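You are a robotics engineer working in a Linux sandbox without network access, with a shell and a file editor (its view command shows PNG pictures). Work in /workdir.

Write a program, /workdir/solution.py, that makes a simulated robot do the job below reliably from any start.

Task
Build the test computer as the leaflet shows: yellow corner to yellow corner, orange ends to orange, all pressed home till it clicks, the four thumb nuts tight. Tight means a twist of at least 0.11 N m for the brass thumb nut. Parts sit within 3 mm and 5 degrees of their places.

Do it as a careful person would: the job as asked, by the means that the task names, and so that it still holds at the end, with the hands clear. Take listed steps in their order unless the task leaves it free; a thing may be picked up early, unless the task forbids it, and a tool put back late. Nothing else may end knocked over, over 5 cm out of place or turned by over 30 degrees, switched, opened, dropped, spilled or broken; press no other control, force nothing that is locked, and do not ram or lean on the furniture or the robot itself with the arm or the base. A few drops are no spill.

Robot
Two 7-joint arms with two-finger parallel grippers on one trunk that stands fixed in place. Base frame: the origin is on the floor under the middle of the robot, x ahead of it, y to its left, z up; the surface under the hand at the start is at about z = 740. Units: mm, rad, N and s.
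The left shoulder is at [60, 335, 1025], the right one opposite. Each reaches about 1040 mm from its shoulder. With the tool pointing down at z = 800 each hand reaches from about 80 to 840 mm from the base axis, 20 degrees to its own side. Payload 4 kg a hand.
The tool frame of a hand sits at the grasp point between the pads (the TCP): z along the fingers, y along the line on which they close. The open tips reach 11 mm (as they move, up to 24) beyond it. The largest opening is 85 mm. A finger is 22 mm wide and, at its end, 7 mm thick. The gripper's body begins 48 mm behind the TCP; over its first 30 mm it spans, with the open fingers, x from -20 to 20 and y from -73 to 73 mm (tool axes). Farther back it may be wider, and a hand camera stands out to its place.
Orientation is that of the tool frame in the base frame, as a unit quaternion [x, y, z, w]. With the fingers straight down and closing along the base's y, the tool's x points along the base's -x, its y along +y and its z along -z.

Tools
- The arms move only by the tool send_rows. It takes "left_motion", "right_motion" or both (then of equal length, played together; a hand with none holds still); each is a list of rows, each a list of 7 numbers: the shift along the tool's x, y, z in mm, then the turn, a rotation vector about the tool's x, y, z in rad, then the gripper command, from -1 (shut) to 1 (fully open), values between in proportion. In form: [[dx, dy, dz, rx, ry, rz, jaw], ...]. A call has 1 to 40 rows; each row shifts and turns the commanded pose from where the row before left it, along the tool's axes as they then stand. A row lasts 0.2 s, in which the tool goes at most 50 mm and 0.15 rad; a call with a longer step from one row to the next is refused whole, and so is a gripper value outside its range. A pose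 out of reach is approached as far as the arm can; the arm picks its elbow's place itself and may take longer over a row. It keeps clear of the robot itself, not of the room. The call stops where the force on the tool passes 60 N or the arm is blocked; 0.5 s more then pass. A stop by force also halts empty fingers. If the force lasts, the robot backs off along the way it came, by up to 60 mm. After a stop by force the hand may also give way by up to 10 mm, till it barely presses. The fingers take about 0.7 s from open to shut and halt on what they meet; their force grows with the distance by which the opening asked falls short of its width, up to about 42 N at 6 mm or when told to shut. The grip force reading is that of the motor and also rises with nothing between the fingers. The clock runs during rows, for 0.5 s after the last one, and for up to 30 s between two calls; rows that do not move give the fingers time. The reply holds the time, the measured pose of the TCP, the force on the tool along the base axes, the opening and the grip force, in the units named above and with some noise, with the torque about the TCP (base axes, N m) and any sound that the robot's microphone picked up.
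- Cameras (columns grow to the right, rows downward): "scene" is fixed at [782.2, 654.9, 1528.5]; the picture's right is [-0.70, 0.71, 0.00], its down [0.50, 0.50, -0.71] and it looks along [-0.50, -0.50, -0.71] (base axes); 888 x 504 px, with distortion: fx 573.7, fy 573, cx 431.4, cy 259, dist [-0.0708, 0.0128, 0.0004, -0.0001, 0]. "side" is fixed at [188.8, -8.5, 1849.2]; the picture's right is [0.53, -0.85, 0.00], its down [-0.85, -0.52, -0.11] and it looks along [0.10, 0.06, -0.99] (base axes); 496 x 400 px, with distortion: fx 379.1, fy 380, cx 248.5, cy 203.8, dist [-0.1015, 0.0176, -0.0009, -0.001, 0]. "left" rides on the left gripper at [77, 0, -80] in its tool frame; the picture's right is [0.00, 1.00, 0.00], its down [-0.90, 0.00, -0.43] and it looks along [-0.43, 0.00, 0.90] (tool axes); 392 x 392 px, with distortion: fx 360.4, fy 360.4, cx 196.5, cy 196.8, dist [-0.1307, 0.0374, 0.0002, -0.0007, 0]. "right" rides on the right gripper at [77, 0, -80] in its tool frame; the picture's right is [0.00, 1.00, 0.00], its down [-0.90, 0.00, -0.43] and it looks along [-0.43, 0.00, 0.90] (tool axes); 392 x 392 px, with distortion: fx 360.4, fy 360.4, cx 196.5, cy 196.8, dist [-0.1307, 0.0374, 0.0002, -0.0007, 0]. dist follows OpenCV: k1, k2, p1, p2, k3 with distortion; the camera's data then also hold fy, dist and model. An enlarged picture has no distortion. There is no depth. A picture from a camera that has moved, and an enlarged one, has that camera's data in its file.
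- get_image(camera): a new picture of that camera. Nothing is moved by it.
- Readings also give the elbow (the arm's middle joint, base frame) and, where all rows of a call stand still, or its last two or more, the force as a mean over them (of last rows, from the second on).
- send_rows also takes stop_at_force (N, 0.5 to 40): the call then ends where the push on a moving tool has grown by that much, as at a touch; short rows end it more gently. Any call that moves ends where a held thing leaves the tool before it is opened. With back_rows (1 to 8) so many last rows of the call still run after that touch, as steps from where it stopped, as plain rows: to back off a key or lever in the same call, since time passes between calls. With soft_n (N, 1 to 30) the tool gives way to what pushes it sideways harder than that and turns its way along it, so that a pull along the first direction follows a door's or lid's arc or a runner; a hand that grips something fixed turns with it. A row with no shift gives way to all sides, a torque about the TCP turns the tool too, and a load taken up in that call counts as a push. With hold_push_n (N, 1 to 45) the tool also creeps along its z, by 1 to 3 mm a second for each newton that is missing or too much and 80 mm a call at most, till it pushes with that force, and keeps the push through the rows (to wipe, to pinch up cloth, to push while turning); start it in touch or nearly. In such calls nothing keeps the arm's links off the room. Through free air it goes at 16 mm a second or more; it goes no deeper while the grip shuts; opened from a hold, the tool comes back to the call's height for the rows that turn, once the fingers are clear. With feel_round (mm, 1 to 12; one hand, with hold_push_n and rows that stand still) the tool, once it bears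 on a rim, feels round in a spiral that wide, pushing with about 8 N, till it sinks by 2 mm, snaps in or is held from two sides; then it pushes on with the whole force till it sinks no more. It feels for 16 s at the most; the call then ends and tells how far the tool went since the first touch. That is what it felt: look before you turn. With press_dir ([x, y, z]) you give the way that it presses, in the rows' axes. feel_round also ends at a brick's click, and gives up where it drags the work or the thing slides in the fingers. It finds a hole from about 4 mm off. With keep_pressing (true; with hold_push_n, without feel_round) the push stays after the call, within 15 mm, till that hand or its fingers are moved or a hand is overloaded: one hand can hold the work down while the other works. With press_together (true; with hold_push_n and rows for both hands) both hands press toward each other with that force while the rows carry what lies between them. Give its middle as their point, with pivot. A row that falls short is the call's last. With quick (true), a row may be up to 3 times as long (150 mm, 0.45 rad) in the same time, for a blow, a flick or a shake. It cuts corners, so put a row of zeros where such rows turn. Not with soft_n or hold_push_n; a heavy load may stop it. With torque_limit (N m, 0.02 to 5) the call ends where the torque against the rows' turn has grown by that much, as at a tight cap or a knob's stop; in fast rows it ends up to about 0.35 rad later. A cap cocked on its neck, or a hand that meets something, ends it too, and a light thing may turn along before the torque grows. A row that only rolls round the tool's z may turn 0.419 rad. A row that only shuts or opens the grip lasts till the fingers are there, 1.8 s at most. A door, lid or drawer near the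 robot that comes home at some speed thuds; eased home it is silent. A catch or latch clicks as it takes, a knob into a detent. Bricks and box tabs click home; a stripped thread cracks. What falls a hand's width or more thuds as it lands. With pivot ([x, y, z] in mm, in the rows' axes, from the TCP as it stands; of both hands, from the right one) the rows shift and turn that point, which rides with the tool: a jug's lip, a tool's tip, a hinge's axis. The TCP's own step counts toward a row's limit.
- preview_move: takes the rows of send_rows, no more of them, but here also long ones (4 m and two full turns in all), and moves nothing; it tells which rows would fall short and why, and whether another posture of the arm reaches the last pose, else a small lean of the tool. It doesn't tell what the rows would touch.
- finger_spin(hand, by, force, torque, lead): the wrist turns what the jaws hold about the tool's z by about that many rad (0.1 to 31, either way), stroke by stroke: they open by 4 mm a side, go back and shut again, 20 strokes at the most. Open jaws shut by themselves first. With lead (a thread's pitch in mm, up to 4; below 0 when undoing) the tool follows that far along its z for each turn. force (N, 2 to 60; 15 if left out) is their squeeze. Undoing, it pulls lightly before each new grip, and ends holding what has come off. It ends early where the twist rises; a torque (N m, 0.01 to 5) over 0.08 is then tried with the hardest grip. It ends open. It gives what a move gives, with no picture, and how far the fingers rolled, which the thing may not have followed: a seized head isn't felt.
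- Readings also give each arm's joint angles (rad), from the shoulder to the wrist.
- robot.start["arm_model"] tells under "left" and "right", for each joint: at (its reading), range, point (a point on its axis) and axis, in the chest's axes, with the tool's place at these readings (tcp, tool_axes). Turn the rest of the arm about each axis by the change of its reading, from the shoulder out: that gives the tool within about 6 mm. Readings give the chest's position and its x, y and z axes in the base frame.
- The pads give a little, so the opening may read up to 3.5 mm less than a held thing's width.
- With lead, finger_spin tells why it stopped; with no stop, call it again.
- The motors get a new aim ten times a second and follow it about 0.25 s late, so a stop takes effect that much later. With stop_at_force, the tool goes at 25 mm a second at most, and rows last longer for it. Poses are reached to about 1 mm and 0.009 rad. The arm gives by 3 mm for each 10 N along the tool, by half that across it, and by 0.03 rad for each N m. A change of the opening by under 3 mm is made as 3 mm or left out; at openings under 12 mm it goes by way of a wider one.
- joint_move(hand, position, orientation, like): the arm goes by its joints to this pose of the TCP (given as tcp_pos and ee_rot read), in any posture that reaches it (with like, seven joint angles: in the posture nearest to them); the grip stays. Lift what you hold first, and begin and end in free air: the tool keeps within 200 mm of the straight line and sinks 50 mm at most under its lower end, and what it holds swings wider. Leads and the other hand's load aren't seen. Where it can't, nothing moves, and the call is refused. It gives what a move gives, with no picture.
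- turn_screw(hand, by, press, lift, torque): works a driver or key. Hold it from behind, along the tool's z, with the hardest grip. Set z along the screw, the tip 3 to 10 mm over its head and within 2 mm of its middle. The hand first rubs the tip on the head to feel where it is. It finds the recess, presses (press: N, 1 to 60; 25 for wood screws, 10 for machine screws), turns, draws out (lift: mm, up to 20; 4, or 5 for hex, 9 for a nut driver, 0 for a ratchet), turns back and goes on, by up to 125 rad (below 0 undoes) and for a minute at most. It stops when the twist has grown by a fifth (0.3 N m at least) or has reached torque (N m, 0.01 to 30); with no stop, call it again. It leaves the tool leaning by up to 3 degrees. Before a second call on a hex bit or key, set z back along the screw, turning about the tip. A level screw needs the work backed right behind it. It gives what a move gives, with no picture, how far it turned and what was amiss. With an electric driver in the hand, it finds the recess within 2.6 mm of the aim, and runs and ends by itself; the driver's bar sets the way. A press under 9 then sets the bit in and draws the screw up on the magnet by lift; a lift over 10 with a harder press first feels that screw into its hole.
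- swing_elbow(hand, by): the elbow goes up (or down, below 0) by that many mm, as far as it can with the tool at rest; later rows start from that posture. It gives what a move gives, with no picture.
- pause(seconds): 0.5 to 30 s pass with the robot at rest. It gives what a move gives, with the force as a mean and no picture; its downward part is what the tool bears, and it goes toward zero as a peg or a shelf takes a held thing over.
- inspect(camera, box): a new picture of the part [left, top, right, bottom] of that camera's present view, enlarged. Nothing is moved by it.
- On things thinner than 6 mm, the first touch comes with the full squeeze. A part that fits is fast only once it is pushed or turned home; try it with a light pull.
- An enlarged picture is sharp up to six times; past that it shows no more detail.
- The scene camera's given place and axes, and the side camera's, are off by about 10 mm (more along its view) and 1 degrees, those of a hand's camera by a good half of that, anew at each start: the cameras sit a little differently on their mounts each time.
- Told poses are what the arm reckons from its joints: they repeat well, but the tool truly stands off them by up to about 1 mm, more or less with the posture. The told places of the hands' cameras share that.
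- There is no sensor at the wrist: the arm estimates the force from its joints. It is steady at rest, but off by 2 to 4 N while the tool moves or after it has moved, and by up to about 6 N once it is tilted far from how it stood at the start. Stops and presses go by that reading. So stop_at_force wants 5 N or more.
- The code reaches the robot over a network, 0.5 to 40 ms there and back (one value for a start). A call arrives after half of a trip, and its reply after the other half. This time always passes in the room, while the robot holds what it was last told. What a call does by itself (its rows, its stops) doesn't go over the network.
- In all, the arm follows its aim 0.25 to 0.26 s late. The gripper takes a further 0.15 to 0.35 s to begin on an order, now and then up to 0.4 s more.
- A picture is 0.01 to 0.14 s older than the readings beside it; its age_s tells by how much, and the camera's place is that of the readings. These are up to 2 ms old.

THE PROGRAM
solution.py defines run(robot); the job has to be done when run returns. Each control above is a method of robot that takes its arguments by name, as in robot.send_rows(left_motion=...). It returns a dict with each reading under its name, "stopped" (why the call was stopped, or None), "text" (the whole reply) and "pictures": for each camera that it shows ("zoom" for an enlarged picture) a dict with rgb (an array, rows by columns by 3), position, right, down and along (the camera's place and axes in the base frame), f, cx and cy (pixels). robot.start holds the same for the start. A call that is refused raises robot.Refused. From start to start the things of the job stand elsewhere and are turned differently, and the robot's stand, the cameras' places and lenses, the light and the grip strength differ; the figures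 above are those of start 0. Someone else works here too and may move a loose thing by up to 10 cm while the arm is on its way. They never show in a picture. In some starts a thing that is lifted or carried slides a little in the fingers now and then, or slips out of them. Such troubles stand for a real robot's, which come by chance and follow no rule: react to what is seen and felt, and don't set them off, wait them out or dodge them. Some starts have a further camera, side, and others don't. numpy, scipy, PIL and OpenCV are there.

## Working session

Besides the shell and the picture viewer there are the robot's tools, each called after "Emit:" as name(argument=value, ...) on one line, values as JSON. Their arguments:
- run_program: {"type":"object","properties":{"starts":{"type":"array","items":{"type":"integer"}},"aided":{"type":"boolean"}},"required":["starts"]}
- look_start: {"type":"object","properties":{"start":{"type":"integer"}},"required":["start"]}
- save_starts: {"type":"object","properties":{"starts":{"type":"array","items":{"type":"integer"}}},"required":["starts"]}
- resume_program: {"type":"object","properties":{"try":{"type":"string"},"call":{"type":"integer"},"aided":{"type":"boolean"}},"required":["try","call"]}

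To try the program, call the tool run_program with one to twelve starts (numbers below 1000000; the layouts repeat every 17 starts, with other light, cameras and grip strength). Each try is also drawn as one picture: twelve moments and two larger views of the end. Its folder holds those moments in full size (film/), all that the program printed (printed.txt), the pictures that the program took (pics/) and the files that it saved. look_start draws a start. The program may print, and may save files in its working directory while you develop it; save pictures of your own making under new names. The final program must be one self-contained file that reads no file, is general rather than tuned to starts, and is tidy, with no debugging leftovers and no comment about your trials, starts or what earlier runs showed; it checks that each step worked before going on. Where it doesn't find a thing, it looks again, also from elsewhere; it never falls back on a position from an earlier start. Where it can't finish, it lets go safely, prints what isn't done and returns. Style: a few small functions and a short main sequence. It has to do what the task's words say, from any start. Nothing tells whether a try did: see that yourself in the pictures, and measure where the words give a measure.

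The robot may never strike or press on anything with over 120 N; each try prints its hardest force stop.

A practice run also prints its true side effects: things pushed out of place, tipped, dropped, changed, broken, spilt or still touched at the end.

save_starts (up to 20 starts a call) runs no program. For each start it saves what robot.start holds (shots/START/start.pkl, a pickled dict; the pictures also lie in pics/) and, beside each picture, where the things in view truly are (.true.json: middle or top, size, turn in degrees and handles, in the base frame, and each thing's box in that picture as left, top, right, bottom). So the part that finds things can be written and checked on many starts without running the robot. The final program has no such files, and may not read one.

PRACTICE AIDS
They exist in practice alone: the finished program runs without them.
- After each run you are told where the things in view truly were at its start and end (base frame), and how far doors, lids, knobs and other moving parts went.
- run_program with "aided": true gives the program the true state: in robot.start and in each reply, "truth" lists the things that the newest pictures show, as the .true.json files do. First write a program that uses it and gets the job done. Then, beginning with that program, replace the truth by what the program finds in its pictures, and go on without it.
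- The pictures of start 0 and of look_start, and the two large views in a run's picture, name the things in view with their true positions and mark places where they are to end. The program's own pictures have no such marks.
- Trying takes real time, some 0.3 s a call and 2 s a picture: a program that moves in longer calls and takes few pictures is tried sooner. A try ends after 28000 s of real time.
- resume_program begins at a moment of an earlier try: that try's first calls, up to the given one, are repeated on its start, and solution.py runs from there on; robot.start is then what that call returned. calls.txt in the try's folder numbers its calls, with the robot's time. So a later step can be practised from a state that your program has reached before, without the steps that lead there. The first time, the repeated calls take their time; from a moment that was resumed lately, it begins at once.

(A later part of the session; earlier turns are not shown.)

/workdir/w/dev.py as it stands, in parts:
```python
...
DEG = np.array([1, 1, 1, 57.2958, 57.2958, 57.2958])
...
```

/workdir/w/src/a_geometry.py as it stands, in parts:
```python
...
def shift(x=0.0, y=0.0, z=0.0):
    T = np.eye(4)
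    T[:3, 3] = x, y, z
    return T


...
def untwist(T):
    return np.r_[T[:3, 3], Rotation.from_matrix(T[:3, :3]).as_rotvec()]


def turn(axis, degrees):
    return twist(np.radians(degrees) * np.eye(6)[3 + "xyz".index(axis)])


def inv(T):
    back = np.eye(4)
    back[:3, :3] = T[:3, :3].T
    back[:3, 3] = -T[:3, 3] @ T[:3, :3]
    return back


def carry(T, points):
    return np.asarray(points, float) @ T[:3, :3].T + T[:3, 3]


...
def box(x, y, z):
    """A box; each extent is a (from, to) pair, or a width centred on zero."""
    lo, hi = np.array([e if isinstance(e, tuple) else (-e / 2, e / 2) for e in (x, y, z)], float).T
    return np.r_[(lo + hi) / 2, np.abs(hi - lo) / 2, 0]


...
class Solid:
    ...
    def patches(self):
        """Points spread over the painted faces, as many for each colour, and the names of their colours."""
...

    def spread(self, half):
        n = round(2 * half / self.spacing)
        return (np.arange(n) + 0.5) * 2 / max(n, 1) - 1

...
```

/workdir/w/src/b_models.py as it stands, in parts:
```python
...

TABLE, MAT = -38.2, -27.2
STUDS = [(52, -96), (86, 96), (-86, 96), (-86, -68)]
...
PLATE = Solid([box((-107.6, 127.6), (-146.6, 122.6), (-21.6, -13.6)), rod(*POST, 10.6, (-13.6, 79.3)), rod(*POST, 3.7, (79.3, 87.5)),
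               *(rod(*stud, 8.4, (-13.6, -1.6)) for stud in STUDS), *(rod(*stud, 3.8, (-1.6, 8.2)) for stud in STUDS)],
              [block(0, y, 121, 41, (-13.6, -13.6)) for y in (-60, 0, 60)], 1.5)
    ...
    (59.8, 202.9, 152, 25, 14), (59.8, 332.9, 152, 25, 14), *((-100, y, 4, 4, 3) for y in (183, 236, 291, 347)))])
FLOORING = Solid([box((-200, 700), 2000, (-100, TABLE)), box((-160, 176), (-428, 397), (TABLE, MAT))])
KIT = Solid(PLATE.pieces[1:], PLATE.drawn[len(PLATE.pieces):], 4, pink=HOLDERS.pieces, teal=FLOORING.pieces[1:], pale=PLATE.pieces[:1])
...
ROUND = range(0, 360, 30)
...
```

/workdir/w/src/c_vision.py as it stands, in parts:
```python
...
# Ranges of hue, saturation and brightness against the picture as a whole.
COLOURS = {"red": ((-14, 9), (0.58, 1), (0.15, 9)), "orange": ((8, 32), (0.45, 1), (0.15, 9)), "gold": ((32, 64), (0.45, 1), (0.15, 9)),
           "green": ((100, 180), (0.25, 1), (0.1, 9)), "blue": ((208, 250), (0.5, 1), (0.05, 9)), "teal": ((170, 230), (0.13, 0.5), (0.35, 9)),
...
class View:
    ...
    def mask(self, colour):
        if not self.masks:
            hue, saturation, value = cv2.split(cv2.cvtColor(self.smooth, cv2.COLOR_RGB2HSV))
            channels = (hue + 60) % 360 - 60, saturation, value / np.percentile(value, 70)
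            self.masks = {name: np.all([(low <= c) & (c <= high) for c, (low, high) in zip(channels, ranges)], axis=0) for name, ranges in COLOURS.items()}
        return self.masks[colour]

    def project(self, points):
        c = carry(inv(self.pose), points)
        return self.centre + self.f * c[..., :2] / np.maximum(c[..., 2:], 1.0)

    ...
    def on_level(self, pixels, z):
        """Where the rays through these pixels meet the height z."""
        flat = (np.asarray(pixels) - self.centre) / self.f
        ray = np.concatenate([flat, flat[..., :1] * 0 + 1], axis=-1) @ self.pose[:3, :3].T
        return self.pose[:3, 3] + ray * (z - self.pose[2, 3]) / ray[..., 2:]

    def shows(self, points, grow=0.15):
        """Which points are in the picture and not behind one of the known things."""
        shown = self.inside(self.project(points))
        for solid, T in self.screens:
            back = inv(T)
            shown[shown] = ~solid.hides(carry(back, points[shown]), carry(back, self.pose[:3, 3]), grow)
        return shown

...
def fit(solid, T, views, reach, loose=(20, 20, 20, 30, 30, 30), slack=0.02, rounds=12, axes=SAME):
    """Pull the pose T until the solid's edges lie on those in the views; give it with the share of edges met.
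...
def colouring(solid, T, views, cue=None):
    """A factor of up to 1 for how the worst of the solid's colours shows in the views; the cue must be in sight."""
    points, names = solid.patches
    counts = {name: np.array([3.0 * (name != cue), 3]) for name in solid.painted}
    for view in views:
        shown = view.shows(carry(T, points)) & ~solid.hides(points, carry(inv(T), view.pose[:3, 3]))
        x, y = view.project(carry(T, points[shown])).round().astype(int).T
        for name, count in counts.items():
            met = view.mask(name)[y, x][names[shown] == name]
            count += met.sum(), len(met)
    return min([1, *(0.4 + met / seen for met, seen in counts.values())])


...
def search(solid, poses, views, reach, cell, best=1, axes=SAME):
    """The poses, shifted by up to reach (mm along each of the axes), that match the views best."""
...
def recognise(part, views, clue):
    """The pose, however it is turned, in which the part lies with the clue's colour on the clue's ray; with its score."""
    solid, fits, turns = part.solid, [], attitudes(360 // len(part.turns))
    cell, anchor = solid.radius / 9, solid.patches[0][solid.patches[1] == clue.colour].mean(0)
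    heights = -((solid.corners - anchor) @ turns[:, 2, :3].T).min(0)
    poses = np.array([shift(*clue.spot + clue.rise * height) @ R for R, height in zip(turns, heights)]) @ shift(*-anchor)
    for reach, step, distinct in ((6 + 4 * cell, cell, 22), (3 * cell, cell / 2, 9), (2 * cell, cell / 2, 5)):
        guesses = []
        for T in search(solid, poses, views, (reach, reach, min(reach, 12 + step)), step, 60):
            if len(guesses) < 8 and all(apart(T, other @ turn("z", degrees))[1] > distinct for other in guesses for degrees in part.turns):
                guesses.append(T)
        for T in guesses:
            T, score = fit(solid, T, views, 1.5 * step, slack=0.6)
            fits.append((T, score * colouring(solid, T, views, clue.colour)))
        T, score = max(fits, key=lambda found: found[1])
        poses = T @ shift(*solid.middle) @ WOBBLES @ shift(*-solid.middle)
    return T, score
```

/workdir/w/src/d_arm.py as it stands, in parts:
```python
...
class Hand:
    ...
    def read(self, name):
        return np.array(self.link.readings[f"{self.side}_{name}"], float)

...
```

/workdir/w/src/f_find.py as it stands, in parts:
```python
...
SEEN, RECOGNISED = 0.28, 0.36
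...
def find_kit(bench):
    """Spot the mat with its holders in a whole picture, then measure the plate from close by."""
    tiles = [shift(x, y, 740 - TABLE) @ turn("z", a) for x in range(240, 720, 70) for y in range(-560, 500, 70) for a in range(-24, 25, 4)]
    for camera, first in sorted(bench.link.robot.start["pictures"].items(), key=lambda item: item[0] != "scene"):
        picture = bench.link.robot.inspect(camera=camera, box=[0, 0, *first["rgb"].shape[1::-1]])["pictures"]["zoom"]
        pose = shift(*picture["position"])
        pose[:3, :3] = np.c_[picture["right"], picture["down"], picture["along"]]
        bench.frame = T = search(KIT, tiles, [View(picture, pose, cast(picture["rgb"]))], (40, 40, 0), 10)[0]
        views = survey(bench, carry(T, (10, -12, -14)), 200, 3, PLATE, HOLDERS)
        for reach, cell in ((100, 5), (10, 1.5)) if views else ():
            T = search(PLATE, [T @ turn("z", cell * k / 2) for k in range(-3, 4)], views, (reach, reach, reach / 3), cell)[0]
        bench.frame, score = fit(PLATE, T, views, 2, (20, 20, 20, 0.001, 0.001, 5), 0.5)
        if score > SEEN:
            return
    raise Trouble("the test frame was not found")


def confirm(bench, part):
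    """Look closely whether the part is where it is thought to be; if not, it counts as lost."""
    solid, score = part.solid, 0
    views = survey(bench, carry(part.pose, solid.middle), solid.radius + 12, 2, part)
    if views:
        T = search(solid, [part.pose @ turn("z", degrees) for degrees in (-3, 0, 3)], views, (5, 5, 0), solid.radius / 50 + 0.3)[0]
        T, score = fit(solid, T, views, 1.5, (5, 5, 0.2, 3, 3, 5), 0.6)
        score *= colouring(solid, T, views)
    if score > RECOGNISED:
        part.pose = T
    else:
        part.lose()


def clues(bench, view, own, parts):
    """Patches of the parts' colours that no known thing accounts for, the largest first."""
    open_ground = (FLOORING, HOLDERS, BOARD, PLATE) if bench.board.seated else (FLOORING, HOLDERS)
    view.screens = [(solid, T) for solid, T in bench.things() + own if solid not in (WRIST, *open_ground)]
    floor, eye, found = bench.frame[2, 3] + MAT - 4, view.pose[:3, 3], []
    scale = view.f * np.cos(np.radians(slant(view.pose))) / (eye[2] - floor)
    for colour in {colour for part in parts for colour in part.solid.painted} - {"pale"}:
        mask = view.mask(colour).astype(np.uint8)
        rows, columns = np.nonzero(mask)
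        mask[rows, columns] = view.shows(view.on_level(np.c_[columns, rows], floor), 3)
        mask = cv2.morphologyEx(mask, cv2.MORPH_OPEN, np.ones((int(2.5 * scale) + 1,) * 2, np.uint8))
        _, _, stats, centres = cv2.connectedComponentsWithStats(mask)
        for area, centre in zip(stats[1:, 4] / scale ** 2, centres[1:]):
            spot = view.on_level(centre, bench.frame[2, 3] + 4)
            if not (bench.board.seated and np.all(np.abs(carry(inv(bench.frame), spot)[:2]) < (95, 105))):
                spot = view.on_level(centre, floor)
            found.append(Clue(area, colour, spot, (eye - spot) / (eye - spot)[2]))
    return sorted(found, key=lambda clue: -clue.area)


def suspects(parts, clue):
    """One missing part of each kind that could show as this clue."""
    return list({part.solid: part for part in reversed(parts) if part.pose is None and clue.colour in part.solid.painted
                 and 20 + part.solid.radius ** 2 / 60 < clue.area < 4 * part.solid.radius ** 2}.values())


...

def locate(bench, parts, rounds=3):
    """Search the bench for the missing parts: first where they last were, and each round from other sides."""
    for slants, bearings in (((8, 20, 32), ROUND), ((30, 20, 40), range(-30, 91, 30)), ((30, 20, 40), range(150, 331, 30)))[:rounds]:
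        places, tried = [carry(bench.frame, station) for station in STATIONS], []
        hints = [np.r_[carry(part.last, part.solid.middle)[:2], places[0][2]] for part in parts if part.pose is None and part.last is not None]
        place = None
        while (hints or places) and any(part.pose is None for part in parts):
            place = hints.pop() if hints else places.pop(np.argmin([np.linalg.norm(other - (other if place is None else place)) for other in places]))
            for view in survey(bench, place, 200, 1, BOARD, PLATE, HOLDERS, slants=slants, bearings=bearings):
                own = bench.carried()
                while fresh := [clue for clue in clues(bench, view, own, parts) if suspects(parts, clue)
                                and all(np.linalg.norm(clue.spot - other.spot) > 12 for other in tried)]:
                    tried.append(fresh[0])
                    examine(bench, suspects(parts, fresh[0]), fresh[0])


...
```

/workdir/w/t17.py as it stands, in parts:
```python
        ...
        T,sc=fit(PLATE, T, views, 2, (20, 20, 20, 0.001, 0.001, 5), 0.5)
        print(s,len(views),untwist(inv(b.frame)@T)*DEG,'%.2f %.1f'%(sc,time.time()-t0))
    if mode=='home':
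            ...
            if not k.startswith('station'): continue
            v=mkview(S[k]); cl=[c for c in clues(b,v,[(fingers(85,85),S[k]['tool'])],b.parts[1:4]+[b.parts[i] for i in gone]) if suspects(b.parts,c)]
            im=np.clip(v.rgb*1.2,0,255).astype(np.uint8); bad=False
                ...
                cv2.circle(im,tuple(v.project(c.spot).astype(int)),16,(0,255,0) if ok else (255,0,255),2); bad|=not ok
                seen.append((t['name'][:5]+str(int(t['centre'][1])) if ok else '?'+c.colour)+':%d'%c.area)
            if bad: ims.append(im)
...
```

View /workdir/w/a.png

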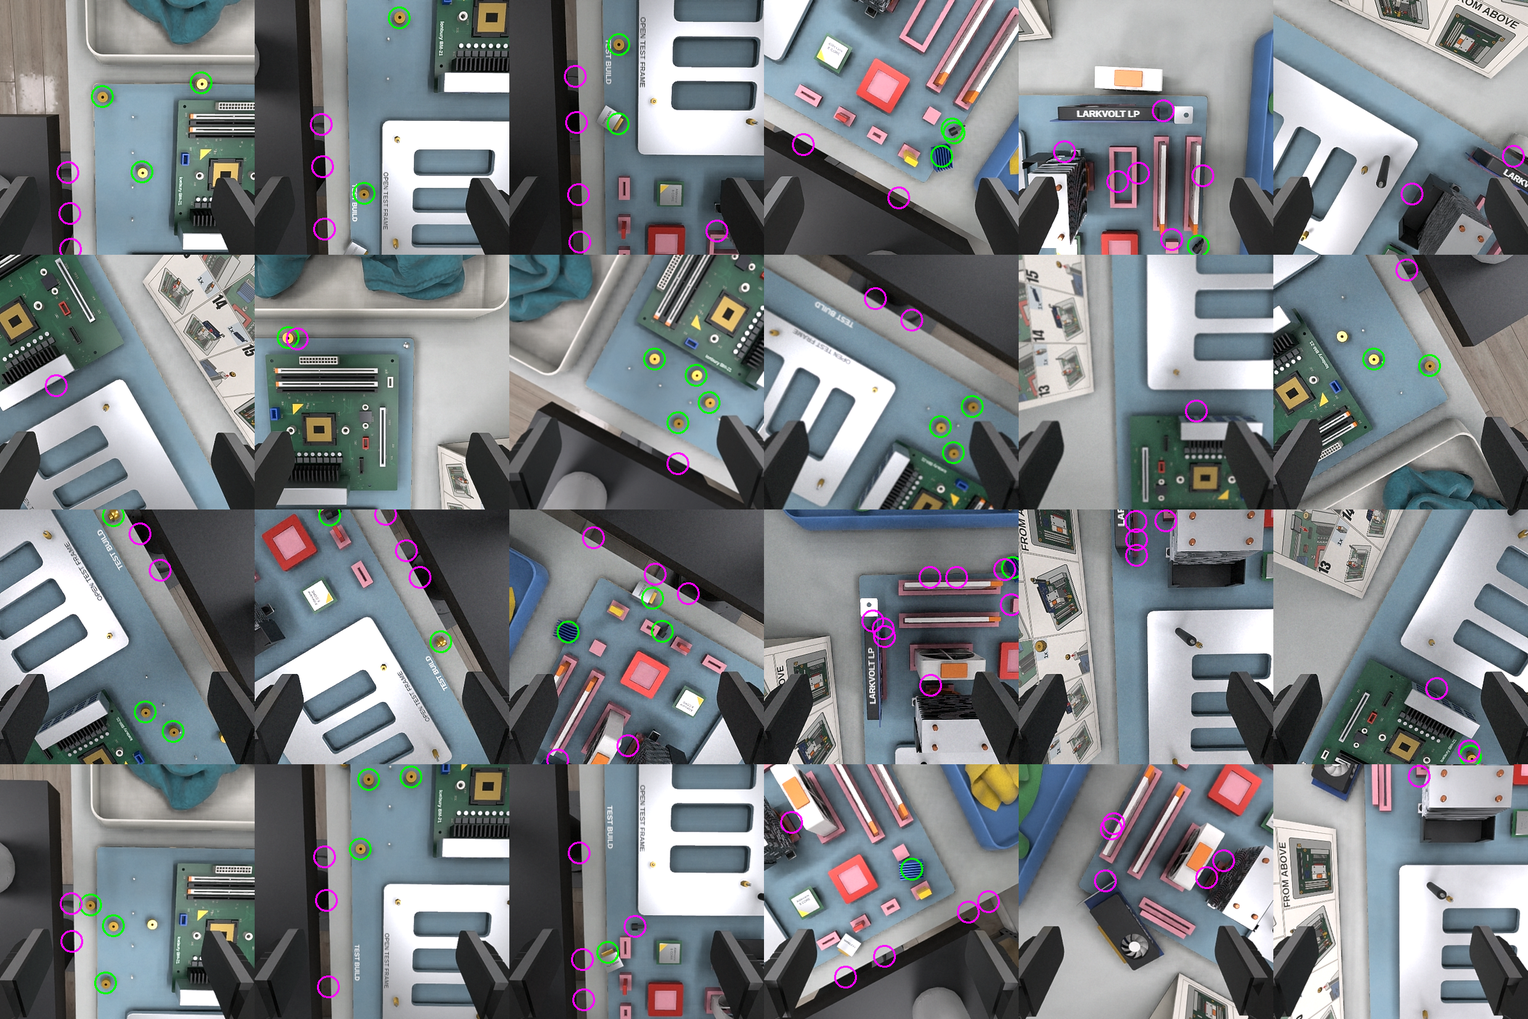

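```bash
cd /workdir; python3 - <<'E'
p='/workdir/w/src/f_find.py'; s=open(p).read()
s=s.replace('''        for reach, cell in ((100, 5), (10, 1.5)) if views else ():
            T = search(PLATE, [T @ turn("z", cell * k / 2) for k in range(-3, 4)], views, (reach, reach, reach / 3), cell)[0]
        bench.frame, score = fit(PLATE, T, views, 2, (20, 20, 20, 0.001, 0.001, 5), 0.5)
        if score > SEEN:
''','''        for solid, span, cell in ((KIT, 4, 6), (PLATE, 1, 2.5)) if views else ():
            poses = [T @ shift(4 * cell * x, 4 * cell * y, 2 * cell * z) @ turn("z", cell * k / 3)
                     for x in range(-span, span + 1) for y in range(-span, span + 1) for z in (-1, 0, 1) for k in range(-2, 3)]
            T = search(solid, poses, views, (2 * cell, 2 * cell, 0), cell)[0]
        bench.frame, score = fit(PLATE, T, views, 4, (20, 20, 20, 0.001, 0.001, 5), 0.5, 20)
        if score > 0.42:
''')
s=s.replace('''        T = search(solid, [part.pose @ turn("z", degrees) for degrees in (-3, 0, 3)], views, (5, 5, 0), solid.radius / 50 + 0.3)[0]
        T, score = fit(solid, T, views, 1.5, (5, 5, 0.2, 3, 3, 5), 0.6)
        score *= colouring(solid, T, views)
''','''        guesses = [search(solid, [part.pose @ turn("z", degrees + off) for off in (-3, 0, 3)], views, (5, 5, 0), solid.radius / 50 + 0.3)[0]
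                   for degrees in range(0, 360 // len(part.turns), 90)]
        T, score = max((fit(solid, guess, views, 1.5, (5, 5, 0.2, 3, 3, 5), 0.6) for guess in guesses),
                       key=lambda found: found[1] * colouring(solid, found[0], views))
''')
s=s.replace('''        mask[rows, columns] = view.shows(view.on_level(np.c_[columns, rows], floor), 3)
''','''        spots = view.on_level(np.c_[columns, rows], floor)
        mask[rows, columns] = view.shows(spots, 4) & (carry(inv(bench.frame), spots)[:, 0] > TABLE_EDGE + 8)
''')
s=s.replace('''def suspects(parts, clue):
    """One missing part of each kind that could show as this clue."""
    return list({part.solid: part for part in reversed(parts) if part.pose is None and clue.colour in part.solid.painted
                 and 20 + part.solid.radius ** 2 / 60 < clue.area < 4 * part.solid.radius ** 2}.values())
''','''def suspects(parts, clue, least):
    """One missing part of each kind that could show as this clue, with at least that share of its colour in sight."""
    return list({part.solid: part for part in reversed(parts) if part.pose is None and clue.colour in part.solid.painted
                 and least < clue.area / np.sort(np.ptp(part.solid.paint(clue.colour), axis=0))[1:].prod() < 3}.values())
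''')
s=s.replace('''def locate(bench, parts, rounds=3):''','''def locate(bench, parts):''')
s=s.replace('''    for slants, bearings in (((8, 20, 32), ROUND), ((30, 20, 40), range(-30, 91, 30)), ((30, 20, 40), range(150, 331, 30)))[:rounds]:''','''    for least, slants, bearings in ((0.35, (8, 20, 32), ROUND), (0.2, (30, 20, 40), ROUND[:6]), (0.1, (30, 20, 40), ROUND[6:])):''')
s=s.replace("suspects(parts, clue)\n","suspects(parts, clue, least)\n").replace("suspects(parts, fresh[0])","suspects(parts, fresh[0], least)")
open(p,'w').write(s)
p='/workdir/w/src/b_models.py'; s=open(p).read()
s=s.replace("TABLE, MAT = -38.2, -27.2","TABLE, MAT, TABLE_EDGE = -38.2, -27.2, -200").replace("box((-200, 700), 2000, (-100, TABLE))","box((TABLE_EDGE, 700), 2000, (-100, TABLE))")
open(p,'w').write(s)
p='/workdir/w/src/a_geometry.py'; s=open(p).read()
s=s.replace('''    def spread(self''','''    def paint(self, colour):
        return self.patches[0][self.patches[1] == colour]

    def spread(self''')
open(p,'w').write(s)
p='/workdir/w/src/c_vision.py'; s=open(p).read()
s=s.replace("solid.patches[0][solid.patches[1] == clue.colour].mean(0)","solid.paint(clue.colour).mean(0)")
s=s.replace('''    """A factor of up to 1 for how the worst of the solid's colours shows in the views; the cue must be in sight."""''','''    """A factor of about 1 or less for how well the solid's colours show in the views; the cue must be in sight."""''')
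s=s.replace("    return min([1, *(0.4 + met / seen for met, seen in counts.values())])","    return 0.35 + 0.8 * np.mean([met / seen for met, seen in counts.values()])")
s=s.replace('"gold": ((32, 64), (0.45, 1), (0.15, 9))','"gold": ((32, 66), (0.3, 1), (0.15, 9))')
open(p,'w').write(s)
p='/workdir/w/t17.py'; s=open(p).read()
i=s.index("        for reach, cell in ((100"); j=s.index("        print(s,len(views),untw")
s=s[:i]+'''        for solid, span, cell in ((KIT, 4, 6), (PLATE, 1, 2.5)):
            poses = [T @ shift(4 * cell * x, 4 * cell * y, 2 * cell * z) @ turn("z", cell * k / 3)
                     for x in range(-span, span + 1) for y in range(-span, span + 1) for z in (-1, 0, 1) for k in range(-2, 3)]
            T = search(solid, poses, views, (2 * cell, 2 * cell, 0), cell)[0]; print(untwist(inv(b.frame)@T)[[0,1,2,5]]*DEG[[0,1,2,5]],end=' ')
        T,sc=fit(PLATE, T, views, 4, (20, 20, 20, 0.001, 0.001, 5), 0.5, 20)
'''+s[j:]
s=s.replace("suspects(b.parts,c)]","suspects(b.parts,c,0.35)]")
s=s.replace("                seen.append(","                x,y=v.project(c.spot).astype(int); hsv=cv2.cvtColor(v.smooth,cv2.COLOR_RGB2HSV); pt=hsv[max(y-6,0):y+7,max(x-6,0):x+7][v.mask(c.colour)[max(y-6,0):y+7,max(x-6,0):x+7]]; ex='(s%.2f v%.2f)'%(np.median(pt[:,1]),np.median(pt[:,2])/np.percentile(hsv[...,2],70)) if c.colour=='black' and len(pt) else ''\n                seen.append(").replace("':%d'%c.area)","':%d'%c.area+ex)")
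open(p,'w').write(s)
E
python3 w/t17.py plate; python3 w/t17.py clues
```

```text
[-3.09 -2.48 -4.    0.  ] [-0.59  0.02  1.    0.  ] 0 3 [ 0.11 -0.06 -0.2  -0.    0.    0.08] 0.73 1.4
[-3.09 -2.48 -4.    0.  ] [-0.59  0.02  1.    0.  ] 2 3 [ 0.39  0.33  0.07  0.   -0.   -0.04] 0.70 1.4
[-3.09 -2.48 -4.    0.  ] [-0.59  0.02  1.    0.  ] 3 3 [-0.94  0.26 -0.25  0.    0.    0.03] 0.73 1.4
[-3.09 -2.48 -4.    0.  ] [-0.59  0.02  1.    0.  ] 4 3 [-0.78  0.43 -0.24  0.    0.   -0.02] 0.74 1.3
[ 1.23  3.47 -4.    0.  ] [-1.27  0.97  1.    0.  ] 5 3 [ 0.29  0.95 -0.45  0.    0.   -0.03] 0.70 1.4
[ 1.23  3.47 -4.    0.  ] [-1.27  0.97  1.    0.  ] 8 3 [ 0.08  0.08 -0.05 -0.    0.   -0.03] 0.74 1.4
[-3.09 -2.48 -4.    0.  ] [-0.59  0.02  1.    0.83] 12 3 [ 0.08  0.2  -0.07  0.   -0.    0.08] 0.68 1.4
[-3.09 -2.48 -4.    0.  ] [-0.59  0.02  1.    0.  ] 15 3 [-0.77 -0.55 -0.03 -0.    0.   -0.05] 0.71 1.4
[ 1.23  3.47 -4.    0.  ] [-1.27  0.97  1.    0.  ] 16 3 [-0.15  0.39 -0.25  0.   -0.    0.06] 0.74 1.4
0 ?black:176(s0.17 v0.35) ?black:472(s0.21 v0.26) ?black:478(s0.22 v0.39) beepe-299:244(s0.06 v0.27) brass126:202 brass126:261 brass381:208 brass381:278 brass494:224 brass513:278 brass513:291 chips-301:1048 wirel22:134
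2 ?black:254(s0.26 v0.36) brass231:209 brass231:212 brass256:153 brass256:195 brass271:212 brass271:246 brass271:45 brass339:255
3 ?black:100(s0.25 v0.37) ?black:132(s0.30 v0.25) ?black:148(s0.32 v0.39) ?black:273(s0.23 v0.40) ?black:98(s0.26 v0.37) beepe-179:169(s0.10 v0.36) beepe-179:246(s0.08 v0.27) brass348:203 brass348:225 brass400:204 brass400:234 brass451:220 brass65:204 brass65:224 chips-308:464 chips-308:878 wirel-233:122
4 ?black:120(s0.12 v0.36) ?black:232(s0.23 v0.35) ?black:531(s0.23 v0.25) ?black:99(s0.25 v0.36) brass142:198 brass142:227 brass240:204 brass240:270 brass244:156 brass244:280 brass271:227 chips-407:1145 wirel-258:144 wirel-258:57
5 ?black:107(s0.20 v0.43) ?black:112(s0.27 v0.31) ?black:121(s0.19 v0.41) ?black:307(s0.24 v0.36) ?black:706(s0.26 v0.23) beepe-118:176(s0.02 v0.25) beepe-118:211(s0.01 v0.32) brass143:214 brass143:246 brass222:191 brass222:260 brass226:209 brass226:269 brass327:219 chips-472:1059 wirel-334:132 wirel-334:88
8 ?black:103(s0.11 v0.42) ?black:127(s0.22 v0.37) ?black:215(s0.33 v0.37) ?black:392(s0.22 v0.41) ?black:534(s0.25 v0.41) ?black:542(s0.25 v0.33) ?black:97(s0.29 v0.29) beepe-333:199(s0.06 v0.34) brass312:227 brass407:256 brass425:266 brass425:279 brass54:197 brass54:263 wirel-89:145 wirel-89:71
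12 ?black:140(s0.22 v0.39) ?black:213(s0.20 v0.39) beepe-769:116(s0.06 v0.25) brass-257:241 brass-40:218 brass-83:200 brass-83:270 brass59:280 chips-764:781 wirel-497:130 wirel-497:139
15 ?black:118(s0.18 v0.33) ?black:124(s0.25 v0.26) ?black:145(s0.21 v0.37) ?black:289(s0.23 v0.38) beepe-489:228(s0.02 v0.34) brass202:212 brass202:278 brass272:232 brass294:241 brass52:227 chips-457:878 wirel-248:95
16 ?black:151(s0.17 v0.42) ?black:322(s0.22 v0.35) ?black:325(s0.08 v0.41) ?black:557(s0.23 v0.32) beepe-487:228(s0.10 v0.26) brass190:180 brass190:285 brass212:124 brass212:129 brass290:237 brass54:217 brass54:225 chips-380:1054 chips-380:971
```

```bash
cd /workdir; ls; wc -l w/src/*.py
```

```text
__pycache__
pics
runs
shots
solution.py
start0
w
  174 w/src/a_geometry.py
  176 w/src/b_models.py
  227 w/src/c_vision.py
  195 w/src/d_arm.py
  110 w/src/e_bench.py
  176 w/src/f_find.py
  113 w/src/g_plan.py
  213 w/src/h_skills.py
   70 w/src/z_main.py
 1454 total
```

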